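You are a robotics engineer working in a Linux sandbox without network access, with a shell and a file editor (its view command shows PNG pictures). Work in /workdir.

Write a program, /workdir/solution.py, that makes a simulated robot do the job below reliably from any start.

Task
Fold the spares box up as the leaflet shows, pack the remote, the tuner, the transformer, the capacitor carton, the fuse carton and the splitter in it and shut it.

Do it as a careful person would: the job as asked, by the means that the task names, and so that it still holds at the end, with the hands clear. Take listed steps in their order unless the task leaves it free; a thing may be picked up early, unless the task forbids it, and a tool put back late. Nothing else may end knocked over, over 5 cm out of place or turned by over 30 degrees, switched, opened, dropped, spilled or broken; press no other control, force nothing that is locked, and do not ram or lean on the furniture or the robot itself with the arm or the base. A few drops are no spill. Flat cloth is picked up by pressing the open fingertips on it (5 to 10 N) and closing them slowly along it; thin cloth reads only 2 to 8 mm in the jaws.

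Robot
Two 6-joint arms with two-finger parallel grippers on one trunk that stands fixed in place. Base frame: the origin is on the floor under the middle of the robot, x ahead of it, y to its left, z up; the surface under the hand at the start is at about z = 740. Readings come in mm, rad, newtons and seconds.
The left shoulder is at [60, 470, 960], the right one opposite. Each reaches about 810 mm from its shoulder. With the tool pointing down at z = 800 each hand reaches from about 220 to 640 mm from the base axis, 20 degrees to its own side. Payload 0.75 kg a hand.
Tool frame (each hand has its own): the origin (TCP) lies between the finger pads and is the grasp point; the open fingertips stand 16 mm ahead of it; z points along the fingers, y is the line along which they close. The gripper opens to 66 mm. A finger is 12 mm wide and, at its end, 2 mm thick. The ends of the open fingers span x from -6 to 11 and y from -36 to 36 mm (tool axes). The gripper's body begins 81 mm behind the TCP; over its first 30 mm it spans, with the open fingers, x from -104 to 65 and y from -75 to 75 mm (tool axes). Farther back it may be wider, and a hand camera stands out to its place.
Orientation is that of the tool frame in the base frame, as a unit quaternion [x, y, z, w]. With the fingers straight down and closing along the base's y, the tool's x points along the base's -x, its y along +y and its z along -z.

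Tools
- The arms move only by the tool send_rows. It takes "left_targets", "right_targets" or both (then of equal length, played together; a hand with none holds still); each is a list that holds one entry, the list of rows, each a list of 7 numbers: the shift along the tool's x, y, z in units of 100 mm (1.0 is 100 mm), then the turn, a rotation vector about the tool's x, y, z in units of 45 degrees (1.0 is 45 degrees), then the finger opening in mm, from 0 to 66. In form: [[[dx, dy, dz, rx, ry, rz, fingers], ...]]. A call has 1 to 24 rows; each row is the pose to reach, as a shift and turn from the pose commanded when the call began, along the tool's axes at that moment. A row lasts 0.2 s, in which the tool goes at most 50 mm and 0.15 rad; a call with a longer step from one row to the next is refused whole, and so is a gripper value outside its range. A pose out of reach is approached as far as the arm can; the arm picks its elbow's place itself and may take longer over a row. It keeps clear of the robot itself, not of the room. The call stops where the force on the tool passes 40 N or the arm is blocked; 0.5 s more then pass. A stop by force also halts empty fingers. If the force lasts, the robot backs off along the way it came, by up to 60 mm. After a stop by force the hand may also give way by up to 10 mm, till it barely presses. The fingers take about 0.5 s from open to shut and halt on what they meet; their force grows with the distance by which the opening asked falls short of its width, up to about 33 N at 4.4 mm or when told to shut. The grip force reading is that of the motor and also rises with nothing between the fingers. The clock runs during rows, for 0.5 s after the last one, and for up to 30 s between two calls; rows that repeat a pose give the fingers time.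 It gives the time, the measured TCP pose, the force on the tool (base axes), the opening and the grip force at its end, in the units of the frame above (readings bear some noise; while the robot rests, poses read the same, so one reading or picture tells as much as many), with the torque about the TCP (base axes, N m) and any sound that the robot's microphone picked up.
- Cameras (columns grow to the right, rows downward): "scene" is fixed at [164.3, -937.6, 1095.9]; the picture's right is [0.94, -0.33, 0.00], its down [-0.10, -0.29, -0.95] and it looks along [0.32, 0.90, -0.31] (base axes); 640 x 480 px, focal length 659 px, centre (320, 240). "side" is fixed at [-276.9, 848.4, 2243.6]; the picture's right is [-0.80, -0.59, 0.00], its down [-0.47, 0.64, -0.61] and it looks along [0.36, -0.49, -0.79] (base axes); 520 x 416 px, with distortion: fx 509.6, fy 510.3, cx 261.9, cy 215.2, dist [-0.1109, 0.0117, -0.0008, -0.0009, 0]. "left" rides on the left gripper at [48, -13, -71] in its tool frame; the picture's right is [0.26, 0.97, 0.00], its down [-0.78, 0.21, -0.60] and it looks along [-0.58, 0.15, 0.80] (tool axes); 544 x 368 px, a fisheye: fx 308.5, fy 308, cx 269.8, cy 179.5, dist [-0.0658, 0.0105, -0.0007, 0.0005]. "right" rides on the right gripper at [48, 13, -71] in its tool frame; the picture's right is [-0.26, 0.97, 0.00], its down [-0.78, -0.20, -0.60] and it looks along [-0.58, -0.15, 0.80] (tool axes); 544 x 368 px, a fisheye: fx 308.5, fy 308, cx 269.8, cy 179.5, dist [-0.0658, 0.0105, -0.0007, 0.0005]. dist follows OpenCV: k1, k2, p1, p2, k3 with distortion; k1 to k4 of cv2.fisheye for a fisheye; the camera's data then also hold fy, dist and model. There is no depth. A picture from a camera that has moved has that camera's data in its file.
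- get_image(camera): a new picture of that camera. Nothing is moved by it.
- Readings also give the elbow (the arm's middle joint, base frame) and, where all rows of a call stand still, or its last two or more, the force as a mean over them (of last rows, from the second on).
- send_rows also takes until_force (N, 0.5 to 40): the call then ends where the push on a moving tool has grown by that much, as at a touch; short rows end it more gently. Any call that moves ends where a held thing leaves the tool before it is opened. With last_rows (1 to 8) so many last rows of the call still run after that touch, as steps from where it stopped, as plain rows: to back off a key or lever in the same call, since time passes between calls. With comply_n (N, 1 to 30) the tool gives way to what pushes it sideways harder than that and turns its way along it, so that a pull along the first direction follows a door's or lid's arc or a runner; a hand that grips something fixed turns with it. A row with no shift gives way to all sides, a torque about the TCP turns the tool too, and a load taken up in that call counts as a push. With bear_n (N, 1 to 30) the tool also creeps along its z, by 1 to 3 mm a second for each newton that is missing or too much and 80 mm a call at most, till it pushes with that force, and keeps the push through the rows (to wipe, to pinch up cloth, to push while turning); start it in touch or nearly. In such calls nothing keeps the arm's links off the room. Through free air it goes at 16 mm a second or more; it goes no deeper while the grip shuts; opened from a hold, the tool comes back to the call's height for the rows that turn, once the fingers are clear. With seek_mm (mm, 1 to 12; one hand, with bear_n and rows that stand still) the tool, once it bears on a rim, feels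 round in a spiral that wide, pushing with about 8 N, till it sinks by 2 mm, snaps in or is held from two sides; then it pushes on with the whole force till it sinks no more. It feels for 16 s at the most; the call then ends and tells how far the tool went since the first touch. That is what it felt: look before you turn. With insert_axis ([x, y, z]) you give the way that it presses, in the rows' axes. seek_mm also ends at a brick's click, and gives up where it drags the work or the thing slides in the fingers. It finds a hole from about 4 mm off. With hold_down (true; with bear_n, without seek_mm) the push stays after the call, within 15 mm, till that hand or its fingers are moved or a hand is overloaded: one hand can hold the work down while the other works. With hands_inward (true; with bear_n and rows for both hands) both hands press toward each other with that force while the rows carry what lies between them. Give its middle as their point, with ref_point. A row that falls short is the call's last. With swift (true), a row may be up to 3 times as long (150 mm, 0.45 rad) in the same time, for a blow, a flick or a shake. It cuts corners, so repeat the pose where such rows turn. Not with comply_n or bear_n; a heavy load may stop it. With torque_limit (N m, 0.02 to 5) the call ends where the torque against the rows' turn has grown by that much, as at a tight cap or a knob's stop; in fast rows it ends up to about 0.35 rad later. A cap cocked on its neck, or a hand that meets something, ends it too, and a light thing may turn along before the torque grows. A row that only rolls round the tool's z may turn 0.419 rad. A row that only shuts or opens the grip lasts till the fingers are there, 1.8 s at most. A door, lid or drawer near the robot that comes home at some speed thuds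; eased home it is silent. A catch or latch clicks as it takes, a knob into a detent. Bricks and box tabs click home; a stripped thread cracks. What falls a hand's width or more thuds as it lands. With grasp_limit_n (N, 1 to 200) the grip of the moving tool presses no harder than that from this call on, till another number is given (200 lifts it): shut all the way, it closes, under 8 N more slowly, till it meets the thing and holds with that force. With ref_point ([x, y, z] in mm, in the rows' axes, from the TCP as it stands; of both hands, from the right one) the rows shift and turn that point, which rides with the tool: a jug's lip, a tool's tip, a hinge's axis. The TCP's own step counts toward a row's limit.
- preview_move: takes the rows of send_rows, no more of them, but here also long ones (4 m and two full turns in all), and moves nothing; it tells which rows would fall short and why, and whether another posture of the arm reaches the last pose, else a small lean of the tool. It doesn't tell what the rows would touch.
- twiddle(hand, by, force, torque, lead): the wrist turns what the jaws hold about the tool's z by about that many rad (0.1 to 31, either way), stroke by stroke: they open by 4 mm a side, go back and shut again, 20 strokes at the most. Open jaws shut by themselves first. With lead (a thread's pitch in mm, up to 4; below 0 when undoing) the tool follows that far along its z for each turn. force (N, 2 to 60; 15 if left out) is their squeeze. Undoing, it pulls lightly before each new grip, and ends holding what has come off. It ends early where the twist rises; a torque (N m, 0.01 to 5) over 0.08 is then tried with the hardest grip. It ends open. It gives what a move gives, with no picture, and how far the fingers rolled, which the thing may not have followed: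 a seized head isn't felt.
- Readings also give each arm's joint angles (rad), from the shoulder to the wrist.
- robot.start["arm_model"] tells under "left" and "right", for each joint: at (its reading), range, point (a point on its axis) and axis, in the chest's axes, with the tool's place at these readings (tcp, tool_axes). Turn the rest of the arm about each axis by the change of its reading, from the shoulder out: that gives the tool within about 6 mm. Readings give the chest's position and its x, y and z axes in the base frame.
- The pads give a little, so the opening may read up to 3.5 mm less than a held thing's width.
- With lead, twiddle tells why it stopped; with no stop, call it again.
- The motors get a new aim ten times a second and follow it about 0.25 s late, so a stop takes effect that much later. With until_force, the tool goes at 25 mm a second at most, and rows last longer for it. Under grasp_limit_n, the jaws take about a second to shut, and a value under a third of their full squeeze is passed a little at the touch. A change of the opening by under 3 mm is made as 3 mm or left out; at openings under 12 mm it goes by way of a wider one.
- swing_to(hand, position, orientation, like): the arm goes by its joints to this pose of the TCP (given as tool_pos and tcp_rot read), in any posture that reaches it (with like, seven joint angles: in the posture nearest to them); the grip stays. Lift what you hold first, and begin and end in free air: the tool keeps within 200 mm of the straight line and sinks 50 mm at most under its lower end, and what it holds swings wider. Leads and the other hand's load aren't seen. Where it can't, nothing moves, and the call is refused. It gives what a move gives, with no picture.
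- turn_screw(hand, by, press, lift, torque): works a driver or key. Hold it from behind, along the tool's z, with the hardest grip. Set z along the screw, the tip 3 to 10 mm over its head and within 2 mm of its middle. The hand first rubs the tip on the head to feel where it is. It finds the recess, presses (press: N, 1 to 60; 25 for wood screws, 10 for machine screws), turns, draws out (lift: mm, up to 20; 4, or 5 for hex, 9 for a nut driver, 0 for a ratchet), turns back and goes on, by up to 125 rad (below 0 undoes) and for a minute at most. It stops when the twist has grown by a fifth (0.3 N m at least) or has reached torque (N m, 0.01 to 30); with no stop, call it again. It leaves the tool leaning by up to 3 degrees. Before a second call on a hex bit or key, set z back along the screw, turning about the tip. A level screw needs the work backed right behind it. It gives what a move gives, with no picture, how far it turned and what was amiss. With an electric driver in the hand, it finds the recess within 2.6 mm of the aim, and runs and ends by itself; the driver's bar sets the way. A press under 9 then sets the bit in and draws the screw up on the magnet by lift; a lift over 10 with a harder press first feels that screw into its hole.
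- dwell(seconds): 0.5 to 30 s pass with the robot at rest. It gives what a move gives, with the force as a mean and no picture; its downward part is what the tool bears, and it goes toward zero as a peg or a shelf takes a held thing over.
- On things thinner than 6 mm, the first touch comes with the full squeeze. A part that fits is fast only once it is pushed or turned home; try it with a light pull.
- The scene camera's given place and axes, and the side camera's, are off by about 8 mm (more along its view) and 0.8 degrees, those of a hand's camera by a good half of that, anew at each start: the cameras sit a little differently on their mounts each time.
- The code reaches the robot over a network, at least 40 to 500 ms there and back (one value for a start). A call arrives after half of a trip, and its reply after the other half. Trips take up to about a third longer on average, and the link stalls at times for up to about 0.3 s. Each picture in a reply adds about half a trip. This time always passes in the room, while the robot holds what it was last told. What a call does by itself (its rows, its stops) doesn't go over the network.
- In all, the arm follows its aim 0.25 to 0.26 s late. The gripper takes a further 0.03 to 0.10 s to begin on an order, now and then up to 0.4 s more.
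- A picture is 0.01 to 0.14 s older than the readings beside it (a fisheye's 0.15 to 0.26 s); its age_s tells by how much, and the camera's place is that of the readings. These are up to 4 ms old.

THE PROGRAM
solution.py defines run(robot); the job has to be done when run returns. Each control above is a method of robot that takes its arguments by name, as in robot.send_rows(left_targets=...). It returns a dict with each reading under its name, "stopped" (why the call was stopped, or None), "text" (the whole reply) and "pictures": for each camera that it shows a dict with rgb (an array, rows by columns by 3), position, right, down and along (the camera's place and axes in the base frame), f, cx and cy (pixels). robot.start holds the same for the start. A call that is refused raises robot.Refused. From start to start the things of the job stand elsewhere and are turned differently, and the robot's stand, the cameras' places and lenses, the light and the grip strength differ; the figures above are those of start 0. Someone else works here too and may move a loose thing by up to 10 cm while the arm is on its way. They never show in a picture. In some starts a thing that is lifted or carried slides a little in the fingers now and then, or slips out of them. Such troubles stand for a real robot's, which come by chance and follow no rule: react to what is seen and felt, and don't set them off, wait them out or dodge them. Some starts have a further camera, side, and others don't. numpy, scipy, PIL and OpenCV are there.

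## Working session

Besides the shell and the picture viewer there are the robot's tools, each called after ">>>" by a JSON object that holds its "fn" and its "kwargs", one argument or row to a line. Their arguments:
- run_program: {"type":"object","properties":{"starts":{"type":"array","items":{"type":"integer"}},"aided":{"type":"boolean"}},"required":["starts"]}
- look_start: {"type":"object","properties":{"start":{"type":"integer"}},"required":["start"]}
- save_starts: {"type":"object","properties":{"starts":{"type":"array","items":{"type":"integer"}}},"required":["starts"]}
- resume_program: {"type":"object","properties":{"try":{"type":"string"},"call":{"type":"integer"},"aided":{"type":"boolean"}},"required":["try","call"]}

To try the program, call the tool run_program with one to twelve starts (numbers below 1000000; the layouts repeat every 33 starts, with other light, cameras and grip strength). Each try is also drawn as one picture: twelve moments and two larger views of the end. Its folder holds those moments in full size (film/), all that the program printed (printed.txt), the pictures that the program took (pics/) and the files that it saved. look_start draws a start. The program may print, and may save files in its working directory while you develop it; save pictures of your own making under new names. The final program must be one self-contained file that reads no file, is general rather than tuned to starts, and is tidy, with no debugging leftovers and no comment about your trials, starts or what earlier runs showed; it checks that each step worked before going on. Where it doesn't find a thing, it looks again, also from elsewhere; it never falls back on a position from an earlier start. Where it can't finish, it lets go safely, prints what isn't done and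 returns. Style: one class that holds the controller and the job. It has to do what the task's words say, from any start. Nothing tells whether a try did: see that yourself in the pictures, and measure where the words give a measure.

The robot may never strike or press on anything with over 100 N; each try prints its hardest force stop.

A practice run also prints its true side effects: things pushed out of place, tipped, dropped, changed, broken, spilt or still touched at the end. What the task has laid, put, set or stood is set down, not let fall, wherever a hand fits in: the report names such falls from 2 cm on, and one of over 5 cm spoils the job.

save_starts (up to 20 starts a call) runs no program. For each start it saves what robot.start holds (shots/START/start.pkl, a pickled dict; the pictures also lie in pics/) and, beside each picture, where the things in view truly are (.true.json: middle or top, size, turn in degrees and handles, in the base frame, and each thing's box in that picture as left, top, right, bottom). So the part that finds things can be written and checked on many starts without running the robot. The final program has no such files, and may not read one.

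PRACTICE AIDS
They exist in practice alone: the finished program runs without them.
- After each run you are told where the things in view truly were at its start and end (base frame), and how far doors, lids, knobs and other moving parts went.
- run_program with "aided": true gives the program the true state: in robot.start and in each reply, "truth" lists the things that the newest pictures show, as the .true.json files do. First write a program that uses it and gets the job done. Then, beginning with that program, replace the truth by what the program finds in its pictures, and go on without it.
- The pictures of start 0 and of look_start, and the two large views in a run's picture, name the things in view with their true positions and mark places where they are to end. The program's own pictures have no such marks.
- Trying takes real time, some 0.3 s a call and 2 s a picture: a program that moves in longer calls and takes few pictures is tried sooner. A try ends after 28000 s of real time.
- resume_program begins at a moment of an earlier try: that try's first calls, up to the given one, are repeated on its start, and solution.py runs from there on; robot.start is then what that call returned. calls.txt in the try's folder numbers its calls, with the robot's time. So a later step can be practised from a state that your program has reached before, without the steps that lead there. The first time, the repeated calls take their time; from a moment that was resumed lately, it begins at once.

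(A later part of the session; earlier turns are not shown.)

```bash
cd /workdir && ls && wc -l src/*.py
```

```text
__pycache__
build
cal0.py
cal1.pkl
cal1.py
cal2.py
cal3.pkl
cal3.py
cal4.py
cam.py
cams.pkl
chk.py
col.py
collect44.py
crop.py
dP.npy
dP4.npy
design.py
dev.py
dev2.py
dry.py
dry2.py
dry3.py
dryrun.py
err.npy
fing.py
fit0.py
id.pkl
id6.pkl
job.py
kin.py
kp0.py
lag0.py
lag1.py
lag2.py
lag3.py
lay.py
leaf.py
leaf2.py
lf
lg
load.py
load45.py
lq
ls2
ls_
mask_left.npy
mask_right.npy
mont.py
ops.py
ops2.py
ov.py
parts.py
pics
plat.py
qerr.py
reach.py
reach2.py
reach3.py
runs
sc.py
scan.pkl
shots
sm
sol_dev.py
solution.py
src
src_050
src_052
src_057
src_058
src_060
src_067
st
st2
start0
t18.py
t27.py
t_cal.py
t_cl.py
t_col.py
t_grasp.py
t_id.py
t_id2.py
t_id3.py
t_id4.py
t_id5.py
t_id6.py
t_id7.py
t_id8.py
t_it.py
t_it2.py
t_leaf.py
t_map.py
t_map2.py
t_meas.py
t_pack.py
t_pack2.py
t_pack3.py
t_pl.py
t_plan.py
t_prev.py
t_prev2.py
t_prev3.py
t_prev4.py
t_prev5.py
t_prev6.py
t_pw.py
t_r.py
t_scan.py
t_scan2.py
t_seq.py
t_show.py
t_spot.py
t_spot2.py
t_vis.py
t_way.py
top.py
v
wing1.py
wrap.py
  315 src/a_head.py
  202 src/b_motion.py
  181 src/c_vision.py
   76 src/d_map.py
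   89 src/e_work.py
  159 src/f_tray.py
  141 src/g_lid.py
  185 src/h_spares.py
   89 src/z_run.py
 1437 total
```

```bash
cd /workdir && cat src/a_head.py src/b_motion.py
```

```text
"""Folds the spares box from its flat blank, packs the six spares in it and shuts it.

Lengths are in mm, forces in N, joint angles in rad and all other angles in degrees. The box frame has its origin on
the mat under the middle of the base, X across the box (away from the robot) and Y toward the lid.
"""
import re
from collections import namedtuple
from contextlib import suppress
from itertools import product

import cv2
import numpy as np
from scipy.spatial.transform import Rotation

X, Y, Z = np.eye(3)
TABLE = 740.0
SIDE = {'left': 1, 'right': -1}
OTHER = {'left': 'right', 'right': 'left'}


class Trouble(Exception):
    """A move was stopped or cannot be made, or a step did not work."""


# ---------------------------------------------------------------- vectors and turns

def sin(angle):
    return np.sin(np.radians(angle))


def cos(angle):
    return np.cos(np.radians(angle))


def unit(v):
    return v / (np.linalg.norm(v, axis=-1, keepdims=True) + 1e-12)


def turned(rotvec):
    return cv2.Rodrigues(np.asarray(rotvec, float))[0]


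def rot(axis, angle):
    return turned(axis * np.radians(angle))


def rotvec(matrix):
    return Rotation.from_matrix(matrix).as_rotvec()


def axes(z, y):
    """Tool axes with the fingers along z, closing along y."""
    z = unit(z)
    y = unit(y - z * (y @ z))
    return np.c_[np.cross(y, z), y, z]


def down(hand, heading=0, inward=0, ahead=0):
    """Tool axes with the fingers down. The camera looks ahead at heading 0 and toward the other arm at 90; the
    fingers lean toward the other arm by inward and away from the robot by ahead."""
    return rot(Y, -ahead) @ rot(X, -SIDE[hand] * inward) @ rot(Z, -SIDE[hand] * heading) @ rot(Y, 180)


# ---------------------------------------------------------------- arms

UPPER_ARM, FOREARM, HAND, CRANK = np.hypot(300, 60), 300.0, 199.6, np.arctan2(60, 300)
JOINT_LOW = np.array([-3.05, -1.81, 0.25, -3.05, -1.83, -3.05])
JOINT_HIGH = np.array([3.05, 1.22, 3.1, 3.05, 2.19, 3.05])
STIFFNESS = np.array([92, 300, 190, 55, 100, 15]) * 1e3
GIVE = np.array([2.2, 2.2, 0.67])  # of a hand over the bench, in mm for each newton
# Expected errors of an arm: joint zeros, shift and tilt of its foot, shift and tilt of its camera.
ARM_SPREAD = np.repeat([0.02, 0.01, 0.01, 0.05, 0.05, 0.05, 6, 0.006, 3, 0.005], [1] * 6 + [3] * 4)
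TIP, TIP_OUTER, TIP_INNER = (4.4, 0, 16), (9.3, 0, 16), (-0.5, 0, 16)
FINGER = np.array([(x, y, 16 - u) for u in range(61) for x in (-0.5 - 0.21 * u, 9.3 + 0.35 * u)
                   for y in (33 + 0.09 * u, 35.1 + 0.42 * u)])
# Balls that together enclose the gripper: centre in the tool frame and radius.
BALLS = np.array([(x, s * y, z, radius) for s in (1, -1) for x, y, z, radius in (
    (3, 34, 11, 7), (1, 32, -41, 32), (-1, 42, -88, 36), (48, 23, -77, 9), (-85, 0, -115, 31))])

# A waypoint: the tool point `at` is at p with axes R and the given opening, and pushes with `push`.
Way = namedtuple('Way', 'p R grip push at', defaults=(66, np.zeros(3), np.zeros(3)))


def way(p, R, grip, push=(0, 0, 0), at=TIP):
    return Way(np.array(p, float), R, grip, np.array(push, float), np.array(at, float))


def raised(waypoint, height):
    return waypoint._replace(p=waypoint.p + height * Z, push=np.zeros(3))


def pin(hand, x, y, force, inward=30, ahead=0):
    """The shut fingertips pressing on flat card."""
    return way((x, y, CARD), down(hand, 90, inward, ahead), 0, -force * Z, TIP_OUTER)


def jaw(R, sx, x=TIP_OUTER[0]):
    """The inside of the open fingertip that stands toward sx along X."""
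    return np.array([x, 33 * np.sign(R[0, 1] * sx), 16])


def shoulder(hand):
    return np.array([60, 470 * SIDE[hand], 960.0])


def forward(hand, q):
    """Place and axes of the tool, and a point on and the direction of each joint's axis."""
    s = -SIDE[hand]
    swing = turned(Z * s * q[0])
    fore = swing @ turned(Y * (q[1] + q[2]))
    twist = fore @ turned(Z * s * q[3])
    R = twist @ turned(Y * q[4]) @ turned(Z * s * q[5])
    elbow = shoulder(hand) + swing @ turned(Y * (q[1] + CRANK))[:, 2] * UPPER_ARM
    wrist = elbow + fore[:, 2] * FOREARM
    pivots = np.array([shoulder(hand)] * 2 + [elbow] + [wrist] * 3)
    return wrist + R[:, 2] * HAND, R, pivots, np.array(
        [s * Z, swing[:, 1], swing[:, 1], s * fore[:, 2], twist[:, 1], s * R[:, 2]])


def inverse(hand, p, R):
    """Joint angles for a tool pose, or None where it is out of reach."""
    s = -SIDE[hand]
    w = p - R[:, 2] * HAND - shoulder(hand)
    bend = (w @ w - UPPER_ARM ** 2 - FOREARM ** 2) / (2 * UPPER_ARM * FOREARM)
    if abs(bend) > 1:
        return None
    swing, bend = np.arctan2(w[1], w[0]), np.arccos(bend)
    lift = np.arctan2(np.hypot(*w[:2]), w[2]) - np.arctan2(FOREARM * np.sin(bend), UPPER_ARM + FOREARM * np.cos(bend))
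    M = (turned(Z * swing) @ turned(Y * (lift + bend))).T @ R
    q = np.array([s * swing, lift - CRANK, bend + CRANK, s * np.arctan2(M[1, 2], M[0, 2]),
                  np.arccos(np.clip(M[2, 2], -1, 1)), s * np.arctan2(M[2, 1], -M[2, 0])])
    return q if (q > JOINT_LOW).all() and (q < JOINT_HIGH).all() else None


def led(hand, q, sense, push=(0, 0, 0)):
    """The pose to command for the joints to be at q against gravity, friction (in the sense of motion) and a push."""
    p, _, pivots, directions = forward(hand, q)
    upper, fore, tool = np.diff([*pivots[1:4], p], axis=0) @ np.cross(directions[1], Z) / 300
    load1, load2 = upper + 0.65 * fore + 0.2 * tool, fore + 0.3 * tool
    sag = np.array([0, 18.8 * load1, 5.5 * load2, 0, 8.6 * tool, 0])
    friction = np.array([4.0, 2.6 + 8.0 * abs(load1), 4.0 + 3.8 * abs(load2), 2.6, 1.2, 5.0])
    lead = (friction * sense - sag) / 1e3 + np.cross(directions, p - pivots) @ push / STIFFNESS
    return forward(hand, q + lead)[:2]


def clearance(hand, q, push=(0, 0, 0)):
    """How far the gripper, as it is commanded, stays from the robot's platform and from its arm's foot."""
    p, R = led(hand, q, 0, push)
    x, y, z = (p + BALLS[:, :3] @ R.T).T
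    platform, foot = (x - 175, z - 834), (np.hypot(x - 60, abs(y) - 470) - 103, z - 896)
    return (np.linalg.norm(np.maximum([platform, foot], 0), axis=1) - BALLS[:, 3]).min()


def bumps(waypoint, points):
    """How many of the points the hand would run into."""
    x, y, z = ((points - waypoint.p) @ waypoint.R + waypoint.at).T
    back, y = 16 - z, abs(y)
    fingers = ((back > 0) & (back < 97) & (abs(x - 4 - 0.07 * back) < 9 + 0.28 * back)
               & (y < waypoint.grip / 2 + 5 + 0.42 * back))
    rail = (back > 92) & (abs(x) < 38) & (y < 80)
    cameras = (back > np.where(x > 0, 70, 92)) & (x > -110) & (x < 70) & (y < 40)
    return ((fingers | rail | cameras) & (back < 300)).sum()


def true_pose(hand, q, errors):
    p, R = forward(hand, q + errors[:6])[:2]
    tilt = turned(errors[9:12])
    return shoulder(hand) + errors[6:9] + tilt @ (p - shoulder(hand)), tilt @ R


def project(view, points, eye, R):
    """Pixels of points in a hand's fisheye camera."""
    local = (points - eye) @ R
    radius = np.hypot(local[..., 0], local[..., 1]) + 1e-9
    t = np.arctan2(radius, local[..., 2])
    scale = t * np.polyval([*view.lens['dist'][::-1], 1], np.minimum(t * t, 2)) / radius
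    return local[..., :2] * scale[..., None] * [view.lens['f'], view.lens['fy']] + [view.lens['cx'], view.lens['cy']]


def silhouette(view, pixels):
    """The part of a picture that the box covers, given the pixels of its rim's points."""
    covered = np.zeros_like(view.kind)
    for panel in range(len(PANELS)):
        cv2.fillPoly(covered, [np.int32(pixels[RIM_PANEL == panel] * 4)], 1, shift=2)
    return covered


def pick(image, pixels, smooth=False):
    """Values of an image at pixels, 0 outside it."""
    grid = np.float32(pixels if pixels.ndim == 3 else pixels[None])
    values = cv2.remap(image, grid, None, cv2.INTER_LINEAR if smooth else cv2.INTER_NEAREST)
    return values if pixels.ndim == 3 else values[0]


def grid(xs, ys):
    """Points on the mat, x along the rows and y along the columns."""
    return np.stack(np.meshgrid(xs, ys, [TABLE], indexing='ij'), -1)[:, :, 0]


def within(points, x, y, turn, length, width):
    """Whether points lie over a rectangle."""
    return (abs(((points - [x, y, 0]) @ rot(Z, turn))[..., :2]) <= [length / 2, width / 2]).all(-1)


# A picture with the joint angles it was taken at, its redness, blueness and brightness relative to the mat's, an
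# image in which card stands out against mat, how near each pixel is to a sharp edge, and what it shows.
View = namedtuple('View', 'hand q lens tint contrast sharp kind')
UNSEEN, MAT, CARDBOARD, THING = range(4)
MAT_TINT, GREY = np.array([-0.21, -0.11, 4.8]), np.array([0.19, 0.1, 0])
CELL = 4
BENCH = grid(np.arange(100, 760, CELL), np.arange(-760, 700, CELL))

# The spares in the order of packing: size of the body, redness, blueness and brightness, and place in the box.
Spare = namedtuple('Spare', 'length width height colour place')
SPARES = {'remote': Spare(130, 42, 18, (-0.1, 0.2, -0.45), (0, 57)),
          'tuner': Spare(54, 38, 17, (0, -0.1, 0.15), (66, 1)),
          'transformer': Spare(40, 34, 30, (0.1, -0.65, -0.12), (-72, 1)),
          'capacitor carton': Spare(55, 36, 30, (-0.55, 0.55, 0), (-8, 1)),
          'fuse carton': Spare(50, 30, 22, (0.8, -0.05, 0.12), (-35, -45)),
          'splitter': Spare(52, 26, 20, (-0.62, -0.35, 0.05), (35, -45))}


def footprint(name, pose, points, margin):
    """Whether points lie within margin of a spare at pose."""
    return within(points, *pose, SPARES[name].length + 2 * margin, SPARES[name].width + 2 * margin)


def top_of(name, pose, share=1):
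    """Points all over a spare's top at pose, or over that share of its length and width."""
    points = grid(*(np.linspace(-size, size, size // 6) * share / 2 for size in SPARES[name][:2])).reshape(-1, 3)
    return points @ rot(Z, pose[2]).T + [*pose[:2], SPARES[name].height]


# ---------------------------------------------------------------- the box

CARD = 2.6
NAME = {-1: 'near', 1: 'far'}


def ear(sx, sy):
    return f"{NAME[sx]} {'back' if sy > 0 else 'front'} ear"


def after(angle, *groups):
    """The groups of rising angles without the angles up to this one."""
    return [[a for a in group if a > angle] for group in groups if group[-1] > angle]


def mirrored(corners):
    return corners + [(-x, y) for x, y in corners[::-1]]


def panels():
    """Each panel of the flat blank: parent, direction away from its hinge, the hinge's distance and the outline."""
    table = {
        'base': (None, Y, 0, mirrored([(116.5, -91.6), (116.5, 91.6)])),
        'front wall': ('base', -Y, 91.6, mirrored([(117.5, -91.6), (117.5, -139.7)])),
        'wall top': ('front wall', -Y, 139.7, mirrored([(114.2, -139.7), (114, -146.3)])),
        'inner wall': ('wall top', -Y, 146.3, mirrored(
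            [(114, -146.3), (111.2, -191.2), (82.3, -191.2), (80.7, -194.2), (49, -194.2), (47.3, -191.2)])),
        'back wall': ('base', Y, 91.6, mirrored([(116.8, 91.6), (116.8, 139.6)])),
        'lid': ('back wall', Y, 139.6, mirrored([(112.5, 139.6), (112.5, 312.5)])),
        'flap': ('lid', Y, 312.5, mirrored([(107.7, 312.5), (96.3, 352.3)]))}
    for sx, name in NAME.items():
        for part, parent, away, hinge, corners in (
                ('side', 'base', sx * X, 116.5, [(116.5, -88.3), (164.5, -88.3), (164.5, 88.3), (116.5, 88.3)]),
                ('front ear', name + ' side', -Y, 88.3,
                 [(120, -88.3), (120, -147.2), (152.7, -147.2), (162.7, -127.3), (162.7, -88.3)]),
                ('back ear', name + ' side', Y, 88.3,
                 [(119.5, 88.3), (119.5, 144.2), (153, 144.2), (162.7, 124.3), (162.7, 88.3)]),
                ('wing', 'lid', sx * X, 112, [(112.5, 145.7), (119, 147.3), (128.3, 152.7), (136.3, 161.7),
                                              (144.7, 175), (152.3, 190), (152.3, 290.3), (112.5, 306)])):
            table[f'{name} {part}'] = (parent, away, hinge, [(sx * x, y) for x, y in corners])
    return table


def rim_points():
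    """Points round all panels of the flat blank: place, outward normal, panel, and whether clear of a corner."""
    rows = []
    for panel, (*_, corners) in enumerate(PANELS.values()):
        corners = np.c_[corners, np.full(len(corners), CARD / 2)]
        sense = np.sign(cv2.contourArea(np.float32(corners[:, :2]), True))
        for a, b in zip(corners, np.roll(corners, -1, 0)):
            for k, p in enumerate(np.linspace(a, b, int(np.linalg.norm(b - a) / 5) + 1, endpoint=False)):
                rows.append((p, sense * np.cross(unit(b - a), Z), panel, k > 0))
    return map(np.array, zip(*rows))


PANELS = panels()
RIM, RIM_NORMAL, RIM_PANEL, RIM_PLAIN = rim_points()
# The state: both arms' errors, the box's x, y and turn, and the angle of each hinge.
ARM = {'left': slice(0, 18), 'right': slice(18, 36)}
POSE = slice(36, 39)
HINGE = {name: 39 + k for k, name in enumerate(list(PANELS)[1:])}
STATE_SIZE = 39 + len(HINGE)


def lid_frame(wall, lid):
    """The lid's hinge, its direction away from that and its inward normal, at these angles of back wall and lid."""
    return np.array([0, 91.6 + 48 * cos(wall), CARD / 2 + 48 * sin(wall)]), *rot(X, wall + lid).T[1:]


def folded_rim(state):
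    """The rim's points in the base frame, with their outward normals and their panels' normals."""
    x, y, turn = state[POSE]
    frames = {'base': (rot(Z, turn), np.array([x, y, TABLE]))}
    for name, index in HINGE.items():
        parent, away, distance, _ = PANELS[name]
        R, origin = frames[parent]
        hinge, fold = away * distance + Z * CARD / 2, rot(np.cross(away, Z), state[index])
        frames[name] = R @ fold, origin + R @ (hinge - fold @ hinge)
    R, origin = (np.array(column)[RIM_PANEL] for column in zip(*frames.values()))
    return np.einsum('nij,nj->ni', R, RIM) + origin, np.einsum('nij,nj->ni', R, RIM_NORMAL), R[:, :, 2]


# Looks for the first survey: x, distance from the middle, z, and heading, inward and ahead as in down().
SURVEY = [(330, 200, 1000, 0, 10, -10), (310, 150, 930, -30, 40, 0), (490, 470, 1010, -75, 35, 15),
          (430, 460, 1050, -15, 15, -15), (280, 500, 1010, 50, -20, -15), (490, 490, 1040, 115, -20, 0),
          (400, 210, 920, 165, -15, 20), (450, -10, 900, 105, 40, -5), (310, 130, 890, 20, -5, -5)]
OVERVIEW = [look for look in SURVEY if look[2] >= 1000]


class Job:
    """The controller of both arms, what they have seen, and the job."""

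    def __init__(self, robot):
        self.robot = robot
        self.state = np.zeros(STATE_SIZE)
        self.state[POSE] = 390, -100, 0
        self.clicks, self.loaded, self.margin, self.packed = 0, False, 8, []
        self.read(robot.start)
        self.aim, self.command, self.sense, self.mount, self.fingers, self.spares = {}, {}, {}, {}, {}, {}
        for hand in SIDE:
            p, R = self.reading[hand]
            lens = robot.start['pictures'][hand]
            self.mount[hand] = (R.T @ (lens['position'] - p),
                                turned(rotvec(R.T @ np.c_[lens['right'], lens['down'], lens['along']])))
            self.sense[hand] = np.zeros(6)
            self.command[hand] = p + [2, 0, 9], down(hand)
            self.aim[hand] = Way(p, R)

    # ------------------------------------------------------------ moving

    def read(self, reply):
        self.reply = reply
        self.clicks += str(reply.get('heard')).count('click')
        self.joints = {hand: np.delete(reply[hand + '_joint angles'], 2) for hand in SIDE}
        self.reading = {hand: (np.array(reply[hand + '_tool_pos']),
                               Rotation.from_quat(reply[hand + '_tcp_rot']).as_matrix()) for hand in SIDE}

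    def wait(self, seconds):
        self.read(self.robot.dwell(seconds=seconds))

    def pose(self, hand):
        return true_pose(hand, self.joints[hand], self.state[ARM[hand]])

    def tip(self, hand):
        """Where the point of the tool that was last aimed has got to."""
        p, R = self.pose(hand)
        return p + R @ self.aim[hand].at

    def opening(self, hand):
        return self.reply[hand + '_opening']

    def solve(self, hand, way):
        """Joint readings at which the hand truly is at the waypoint, or None where it is out of reach."""
        errors = self.state[ARM[hand]]
        tilt = turned(errors[9:12]).T
        p = shoulder(hand) + tilt @ (way.p - way.R @ way.at - shoulder(hand) - errors[6:9])
        q = inverse(hand, p, tilt @ way.R)
        return None if q is None else q - errors[:6]

    def joints_for(self, hand, way):
        """As solve(), with the hand leaning away from the robot's body as far as the margin needs."""
        q = self.solve(hand, way)
        if q is None:
            raise Trouble(f'the {hand} hand cannot reach {way.p.round()}')
        for lean in range(1, 15):
            room = clearance(hand, q, way.push)
            leaning = self.solve(hand, way._replace(R=rot(Y, lean) @ way.R)) if room < self.margin else None
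            if leaning is None or clearance(hand, leaning, way.push) < room:
                break
            q = leaning
        return q

    def samples(self, paths, speed, turn):
        """The waypoints of both hands, cut into steps of one row: for each row, hand -> waypoint."""
        rows = [{hand: self.aim[hand] for hand in paths}]
        for i in range(max(map(len, paths.values()))):
            legs = {}
            for hand, path in paths.items():
                a, b = rows[-1][hand], path[min(i, len(path) - 1)]
                legs[hand] = a._replace(p=a.p + a.R @ np.subtract(b.at, a.at)), b, rotvec(a.R.T @ b.R)
            count = max(max(np.linalg.norm(b.p - a.p) / speed, np.degrees(np.linalg.norm(spin)) / turn)
                        for a, b, spin in legs.values())
            for u in np.linspace(0, 1, int(count) + 2)[1:]:
                rows.append({hand: b._replace(p=a.p + (b.p - a.p) * u, R=a.R @ turned(spin * u),
                                              push=a.push + (b.push - a.push) * u)
                             for hand, (a, b, spin) in legs.items()})
        return rows[1:]

    def commands(self, rows):
        """For each row, hand -> pose to command and waypoint; too long steps are split."""
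        last = {hand: (self.command[hand], self.joints_for(hand, self.aim[hand])) for hand in rows[0]}
        for row in rows:
            legs = {}
            for hand, way in row.items():
                (p0, R0), q0 = last[hand]
                q = self.joints_for(hand, way)
                self.sense[hand] = np.clip(self.sense[hand] + (q - q0) / 0.001, -1, 1)
                p, R = led(hand, q, self.sense[hand], way.push)
                legs[hand], last[hand] = (p0, R0, p - p0, rotvec(R0.T @ R)), ((p, R), q)
            count = max(max(np.linalg.norm(leg[2]) / 48, np.linalg.norm(leg[3]) / 0.145) for leg in legs.values())
            for u in np.linspace(0, 1, int(count) + 2)[1:]:
                yield {hand: ((p0 + shift * u, R0 @ turned(spin * u)), row[hand])
                       for hand, (p0, R0, shift, spin) in legs.items()}

    def send(self, rows):
        """Plays up to 24 rows of commands(). A stop is harmless where card slid off the fingers, or where the
        reading of a hand that holds the box down passed the limit; then it gives the number of that row."""
        targets = {}
        for hand in rows[0]:
            p0, R0 = self.command[hand]
            targets[hand + '_targets'] = [[
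                np.r_[R0.T @ (p - p0) / 100, rotvec(R0.T @ R) / (np.pi / 4), way.grip].tolist()
                for (p, R), way in (row[hand] for row in rows)]]
        try:
            self.read(self.robot.send_rows(**targets))
        except self.robot.Refused as refusal:
            raise Trouble(refusal) from refusal
        stopped = self.reply['stopped'] or ''
        short = {hand: f'the {hand} hand is out of reach in {row}' for hand in SIDE
                 for key, row in self.reply.items() if key.startswith(hand + ' hand out of reach')}
        reason = stopped or ' and '.join(short.values())
        harmless = ('left the tool' in stopped and not self.loaded or
                    any(f'{hand} hand): the force' in stopped and self.aim[hand].push[2] < -17 for hand in SIDE))
        last = next(map(int, re.findall(r'row (\d+)', reason)), None)
        self.margin += 3 * len(short)
        for hand in rows[0]:
            self.command[hand], self.aim[hand] = rows[:last][-1][hand]
        for hand in SIDE if stopped else short:
            self.command[hand] = led(hand, self.joints[hand], 0)
            if not harmless:
                self.aim[hand] = Way(*self.pose(hand), self.aim[hand].grip)
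        if reason and not harmless:
            raise Trouble(reason)
        return last

    def move(self, paths, speed=25, turn=6.5, hold=0, trim=False):
        """Plays hand -> waypoint(s) together at up to speed and turn per row, then stays for hold rows.
        With trim the hands end in free air, and what they are off by is made up for from then on."""
        paths = {hand: path if isinstance(path, list) else [path] for hand, path in paths.items()}
        rows = self.samples(paths, speed, turn)
        rows, stops = list(self.commands(rows + rows[-1:] * hold)), 0
        while rows:
            last = self.send(rows[:24])
            stops += last is not None
            if stops > 5:
                self.aim = {hand: Way(*self.pose(hand), self.aim[hand].grip) for hand in SIDE}
                raise Trouble(self.reply['stopped'])
            rows = rows[24:] if last is None else list(self.commands(
                [self.aim | {hand: row[hand][1] for hand in row} for row in rows[last - 1:]]))
        for hand in paths if trim else ():
            self.command[hand] = led(hand, self.joints[hand], self.sense[hand])

    def travel(self, goals, speed=42, **options):
        """Goes through free air: the tool on a straight line, turning as it does when the joints go straight."""
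        ends = {hand: [self.joints_for(hand, way) for way in (self.aim[hand], goal)] for hand, goal in goals.items()}
        shares = np.linspace(0, 1, int(max(abs(b - a).max() for a, b in ends.values()) / 0.12) + 2)[1:-1]
        paths = {}
        for hand, (a, b) in ends.items():
            errors, paths[hand] = self.state[ARM[hand]], []
            first, last = true_pose(hand, a, errors)[0], true_pose(hand, b, errors)[0]
            for u in shares:
                swung = Way(*true_pose(hand, a + (b - a) * u, errors), goals[hand].grip)
                straight = swung._replace(p=first + (last - first) * u)
                q = self.solve(hand, straight)
                paths[hand].append(straight if q is not None and q[4] > 0.25 else swung)
            paths[hand].append(goals[hand])
        self.move(paths, speed, 8, **options)

    def rest(self, *hands):
        self.travel({hand: Way(np.array([330, 400 * SIDE[hand], 1030.0]), down(hand, 20)) for hand in hands})

    def airborne(self, hand, waypoint):
        """A waypoint in free air, leaning away from the shoulder as far as the reach needs."""
        axis = unit(np.cross(waypoint.p - shoulder(hand), Z))
        for lean in range(0, 60, 3):
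            leaning = waypoint._replace(R=rot(axis, lean) @ waypoint.R, push=np.zeros(3))
            q = self.solve(hand, leaning)
            if q is not None and q[2] > 0.75 and q[1] < 1.05:
                return leaning
        return waypoint

    def lift(self, *hands):
        """Stops pushing sideways and goes straight up till the fingers are clear of the tray."""
        aims = {hand: self.aim[hand] for hand in hands}
        self.move({hand: [aim._replace(push=aim.push * Z), raised(aim, max(TABLE + 90 - aim.p[2], 10))]
                   for hand, aim in aims.items()})

    def let_go(self, *hands):
        """Opens the fingers a little where they are and takes the hands up."""
        loose = {hand: way(self.tip(hand), self.pose(hand)[1], min(self.opening(hand) + 12, 66), at=self.aim[hand].at)
                 for hand in hands}
        self.move(loose, hold=2)
        self.move({hand: self.airborne(hand, raised(w, max(TABLE + 90 - w.p[2], 40))) for hand, w in loose.items()},
                  12, trim=True)

    def attempt(self, action, *arguments):
        """Does an action and tells whether it ran to its end; if not, the hands let go."""
        try:
            action(*arguments)
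        except Trouble:
            with suppress(Trouble):
                self.let_go(*SIDE)
            return False
        return True
```

```bash
cd /workdir && cat src/h_spares.py src/z_run.py
```

```text
    # ------------------------------------------------------------ moving the spares

    def headroom(self, start, goal):
        """The height at which a hand clears the box on its way between two points."""
        rim = folded_rim(self.state)[0]
        below = np.linalg.norm(rim[:, None, :2] - np.linspace(start, goal)[:, :2], axis=2).min(1) < 100
        return max(rim[below, 2].max(initial=0) + 35, TABLE + 65)

    def hop(self, hand, goal):
        """Goes up, across and down to a waypoint."""
        start = self.aim[hand]
        height = self.headroom(start.p, goal.p)
        for w in (start, goal):
            if w.p[2] < height or w is start:
                self.travel({hand: self.airborne(hand, raised(w, max(height - w.p[2], 0)))}, 35)
        self.travel({hand: goal}, 35)

    def withdraw(self, *hands):
        for hand in hands:
            self.hop(hand, way((360, 340 * SIDE[hand], TABLE + 220), down(hand, 30), 66))

    def holding(self, hand, pose, pitch, grip, obstacles):
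        """The cost and waypoint of the best way to have the jaws round a spare at pose, pitched along its length.
        Out of reach, the cost is over 1000."""
        options = [(np.linalg.norm(pose[:2] - shoulder(hand)[:2]) + 1000, way((*pose[:2], TABLE), down(hand), grip))]
        for roll, flip in product(range(-18, 19, 6), (0, 180)):
            R = rot(Z, pose[2] + flip) @ rot(X, roll) @ rot(Y, pitch) @ down(hand)
            waypoint = way((*pose[:2], TABLE + 4 + (grip * abs(sin(roll)) + 10 * abs(sin(pitch))) / 2), R, grip)
            q = self.solve(hand, waypoint)
            if q is not None and q[1] < 1.15 and q[2] > 0.5 and q[4] > 0.25 and abs(q[5]) < 2.8:
                cramped = bumps(waypoint, obstacles) + 4 * max(self.margin + 5 - clearance(hand, q), 0)
                options.append((cramped + abs(pitch) / 3 + abs(roll) + abs(q[5]), waypoint))
        return min(options, key=lambda option: option[0])

    def plan(self, name, target):
        """The cost, hand, grasp and release with which a spare is best moved to target."""
        options, spare = [], SPARES[name]
        fixed = np.vstack([self.obstacles, folded_rim(self.state)[0] - 15 * Z])
        crowded = np.vstack([fixed, *(top_of(*other) for other in self.others(name).items())])
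        for across, width in ((0, spare.width), (90, spare.length))[:1 + (spare.length <= 56)]:
            for hand, pitch in product(SIDE, range(-40, 41, 10)):
                more, release = self.holding(hand, target + across * Z, pitch, width + 8, fixed)
                for grip in (min(width + 22, 66), width + 10):
                    cost, grasp = self.holding(hand, self.spares[name] + across * Z, pitch, grip, crowded)
                    options.append((cost + more + across / 3 + (width + 22 - grip) / 2, hand, grasp, release))
        return min(options, key=lambda option: option[0])

    def seek(self, name):
        """Looks all over the mat for a spare, and gives its pose."""
        self.withdraw(*SIDE)
        pose = self.spot(name, [self.view(*shot) for hand in SIDE for shot in self.tour(hand, OVERVIEW)], BENCH)
        if pose is None:
            raise Trouble(f'the {name} is nowhere to be seen')
        return pose

    def inspect(self, name, hand, R):
        """Looks closely for a spare round the place where it was last seen, and tells whether it still lies there."""
        x, y, _ = self.spares[name]
        above = np.array([x, y]) + 25 * R[:2, 0]
        height = max(TABLE + 150, self.headroom(above, above) + 10)
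        self.attempt(self.hop, hand, self.airborne(hand, way((*above, height), R, 66, at=(0, 0, 0))))
        views = [self.view(*shot) for shot in self.snap(hand)]
        pose = self.spot(name, views, grid(*(centre + np.arange(-150, 151, 2) for centre in (x, y))))
        self.spares[name] = self.seek(name) if pose is None else pose
        return pose is not None and np.hypot(pose[0] - x, pose[1] - y) < 25

    def lower(self, hand, waypoint):
        """Comes down on a waypoint step by step, and gives it at the height where something holds the hand up."""
        self.move({hand: raised(waypoint, 38)}, 15, trim=True)
        for height in (25, 12, 0):
            self.move({hand: raised(waypoint, height)}, 7)
            lag = self.tip(hand)[2] - self.aim[hand].p[2]
            if lag > 6:
                return raised(waypoint, height + lag)
        return waypoint

    def convey(self, name, hand, grasp, release, floor):
        """Takes a spare at grasp and sets it down at release, on a floor of that height."""
        def holds():
            if self.opening(hand) < 12:
                raise Trouble(f'the {name} is not in the fingers')

        self.travel({hand: self.airborne(hand, raised(grasp, 60))})
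        self.move({hand: self.lower(hand, grasp)._replace(grip=0)}, hold=4)
        holds()
        self.loaded = True
        self.move({hand: raised(self.aim[hand], 35)}, 15)
        holds()
        self.hop(hand, raised(release, 60)._replace(grip=0))
        holds()
        release = self.lower(hand, raised(release, floor - 1)._replace(grip=0))
        holds()
        self.loaded = False
        self.move({hand: raised(release, 1)._replace(grip=min(self.opening(hand) + 10, 66))}, hold=3)
        self.move({hand: raised(self.aim[hand], 63)}, 15)

    def put_back(self, name, hand, grasp):
        """After a mishap, sets a spare that is still in the fingers down where it was taken, and notes where to look
        for it."""
        self.loaded = False
        self.wait(1)
        if self.aim[hand].grip == 0 and self.opening(hand) >= 12:
            with suppress(Trouble):
                self.hop(hand, raised(grasp, 60)._replace(grip=0))
                self.lower(hand, grasp._replace(grip=0))
        self.spares[name][:2] = self.tip(hand)[:2]

    def transfer(self, name, choose, floor, limit=100):
        """Looks where a spare lies now and moves it to the pose that choose(name) gives, at a cost of up to limit."""
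        found, hand = False, None
        for _ in range(7):
            target = choose(name)
            last, (cost, hand, grasp, release) = hand, self.plan(name, target)
            self.trace(name, cost, hand)  # DEV
            if last and cost > limit:
                break
            if hand != last:
                self.withdraw(*SIDE)
            elif found:
                try:
                    self.convey(name, hand, grasp, release, floor)
                except Trouble:
                    self.put_back(name, hand, grasp)
                    raise
                self.spares[name] = target
                return self.withdraw(hand)
            found = self.inspect(name, hand, grasp.R)
        raise Trouble(f'the {name} cannot be taken')

    def needed(self, goals):
        """The part of the bench that the blank sweeps on its way to the goals, and the fingers need there."""
        flat = np.r_[self.state[:POSE.stop], np.zeros(len(HINGE))]
        zone = np.zeros(BENCH.shape[:2], np.uint8)
        fingers = np.array([(x, y, 0) for x, y in mirrored([(30, -245), (165, -160), (195, 0), (165, 160)])])
        for goal in goals:
            for flat[POSE] in np.linspace(flat[POSE], goal, 9):
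                points = folded_rim(flat)[0]
                if (flat[POSE] == goal).all():
                    points = np.vstack([points, fingers + [*goal[:2], 0]])
                cv2.fillConvexPoly(zone, cv2.convexHull(np.int32((points - BENCH[0, 0])[:, 1::-1] / CELL)), 1)
        return zone > 0

    def parking(self, name):
        """A near pose outside the zone of the folding at which a spare has room round it and is easy to take."""
        spare, (x, y, _) = SPARES[name], self.spares[name]
        room = self.free & ~self.zone & ~self.crowd(name, BENCH, 22)
        room &= (BENCH[..., 0] > 235) & (BENCH[..., 0] < self.foot - 30)
        stretch = np.linalg.norm((BENCH - shoulder('left' if y > -60 else 'right'))[..., :2], axis=2)
        cost = np.linalg.norm(BENCH[..., :2] - (x, y), axis=2) / 50 + np.maximum(stretch - 560, 0) / 10
        options = []
        for turn in range(0, 180, 30):
            shape = within(grid(*[np.arange(-88, 89, CELL)] * 2), 0, 0, turn, spare.length + 28, spare.width + 28)
            fitting = np.where(cv2.erode(np.uint8(room), np.uint8(shape)), cost, np.inf)
            pose = *BENCH.reshape(-1, 3)[fitting.argmin(), :2], turn
            options.append((fitting.min() + self.plan(name, pose)[0], pose))
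        if min(options)[0] == np.inf:
            raise Trouble(f'there is no room to lay the {name} aside')
        return np.array(min(options)[1], float)

    def clear(self):
        """Lays the spares elsewhere that are in the way of the folding or hard to reach."""
        for name, pose in self.spares.items():
            if (footprint(name, pose, BENCH, 8) & self.zone).any() or self.plan(name, pose)[0] > 25:
                if not any(self.attempt(self.transfer, name, self.parking, 0) for _ in range(5)):
                    raise Trouble(f'the {name} is in the way')
        self.look()

    def uncover(self, name):
        """Slides the raised lid away from over a spare and lays that aside."""
        self.settle(self.places['packing'] - 90 * Y)
        self.transfer(name, self.parking, 0)

    def pack(self, name):
        """Lays a spare in its place in the tray, till a look shows that something covers the card there."""
        for limit in (30, 100, 100, 100, 100):
            self.attempt(self.settle, self.places['packing'])
            laid = self.attempt(self.transfer, name, self.slot, CARD, limit)
            mat, thing, _ = self.seen(self.look(), top_of(name, self.slot(name), 0.8) + CARD * Z)
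            self.trace('covered', (mat + thing).mean())  # DEV
            if (mat + thing).mean() > (0.3 if laid else 0.8):
                return self.packed.append(name)
            if self.spares[name][1] > self.slot(name)[1] + 170 and self.plan(name, self.slot(name))[0] > 30:
                self.attempt(self.uncover, name)
        raise Trouble(f'the {name} is not in the box')

    # ------------------------------------------------------------ the job

    def find_all(self):
        """Finds the blank, the bench's surroundings and the spares, and chooses the places at which to work."""
        views = self.survey()
        if not self.calibrate(views):
            views = self.survey()
            if not self.calibrate(views):
                raise Trouble('the blank is nowhere to be seen')
        self.chart(views)
        for name in SPARES:
            pose = self.spot(name, views, BENCH)
            self.spares[name] = self.seek(name) if pose is None else pose
        foot = self.foot[abs(BENCH[0, :, 1] + 55) < 150].min()
        self.places = {'first crease': (min(np.clip(self.near + 155, 396, 420), foot - 190), -55, 0),
                       'far work': (min(384, foot - 190), -55, 0),
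                       'near work': (np.clip(foot - 168, 396, 400), -55, 0),
                       'far wing': (350, -100, 0), 'near wing': (380, -80, -15),
                       'packing': (max(370, self.near + 140), -30, 0)}
        self.zone = self.needed([self.places[place] for place in ('first crease', 'near work', 'far work')])

    def fold(self, place, angles, slack, action, *arguments):
        """Does a step, with the box at place, till a look shows that no fold is short of its angle by more than
        slack. After the last try half as much again will do."""
        for _ in range(3):
            if place is None or self.attempt(self.settle, self.places[place]):
                self.attempt(action, *arguments)
            self.look(angles)
            short, panel = max((angle - self.angle(panel), panel) for panel, angle in angles.items() if angle > 0)
            if short < slack:
                break
        if short > 1.5 * slack:
            raise Trouble(f'the {panel} does not stay as folded')

    def stand_up(self, panel, creasing, folding):
        """Creases a flat panel, so that a finger gets under it, and folds it up; both as fold() with these arguments.
        If it still lies flat after that, it is creased anew."""
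        for _ in range(3):
            self.fold(*creasing)
            with suppress(Trouble):
                return self.fold(*folding)
            if self.angle(panel) > 25:
                break
        raise Trouble(f'the {panel} does not stay as folded')

    def steps(self):
        """The steps in their order: what each does, its method and that method's arguments."""
        def side(sx, place):
            return place, {NAME[sx] + ' side': 88, ear(sx, -1): -16, ear(sx, 1): -16}, 10, self.fold_side, sx

        def flat(panel, top, folding):
            return self.stand_up, panel, (near, {panel: 15}, 7, self.crease, panel, top), folding

        fold, near, far = self.fold, 'near work', 'far work'
        steps = [('find the blank and the spares', self.find_all), ('make room', self.clear),
                 ('fold the near side', self.stand_up, 'near side',
                  ('first crease', {'near side': 13}, 6, self.crease_first), side(-1, near)),
                 ('fold the far side', *flat('far side', 36, side(1, far)))]
        for sx, place in ((1, far), (-1, near)):
            steps += [(f'fold the {ear(sx, sy)}', fold, place, {ear(sx, sy): 88}, 14, self.fold_ear, sx, sy)
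                      for sy in (-1, 1)]
        steps += [('square the sides', fold, near, {'near side': 88, 'far side': 88}, 7, self.square_sides),
                  ('roll the front wall', *flat('front wall', 36, (
                      None, {'front wall': 90, 'wall top': 80, 'inner wall': 99}, 10, self.roll_front))),
                  ('raise the lid', *flat('back wall', 42, ('far wing', {'back wall': 41}, 10, self.raise_lid)))]
        for sx in (1, -1):
            wing = NAME[sx] + ' wing'
            steps += [(f'fold the {wing}', fold, wing, {wing: 84}, 14, self.fold_wing, sx),
                      (f'pinch the {wing}', fold, wing, {wing: 92}, 7, self.pinch_wing, sx)]
        steps.append(('fold the flap', fold, 'packing', {'flap': 60}, 14, self.fold_flap))
        steps += [(f'pack the {name}', self.pack, name) for name in SPARES]
        return steps + [('shut the lid', fold, 'packing', {'back wall': 89, 'lid': 91, 'flap': 89}, 8, self.shut)]

    def run(self):
        steps = self.steps()
        for done, (_, method, *arguments) in enumerate(steps):
            try:
                method(*arguments)
            except Trouble as trouble:
                print(f'Stopped: {trouble}. Not done: {", ".join(step[0] for step in steps[done:])}.')
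                with suppress(Trouble):
                    self.let_go(*SIDE)
                return
        print('The spares box is folded, packed and shut.')


def run(robot):
    Job(robot).run()
```

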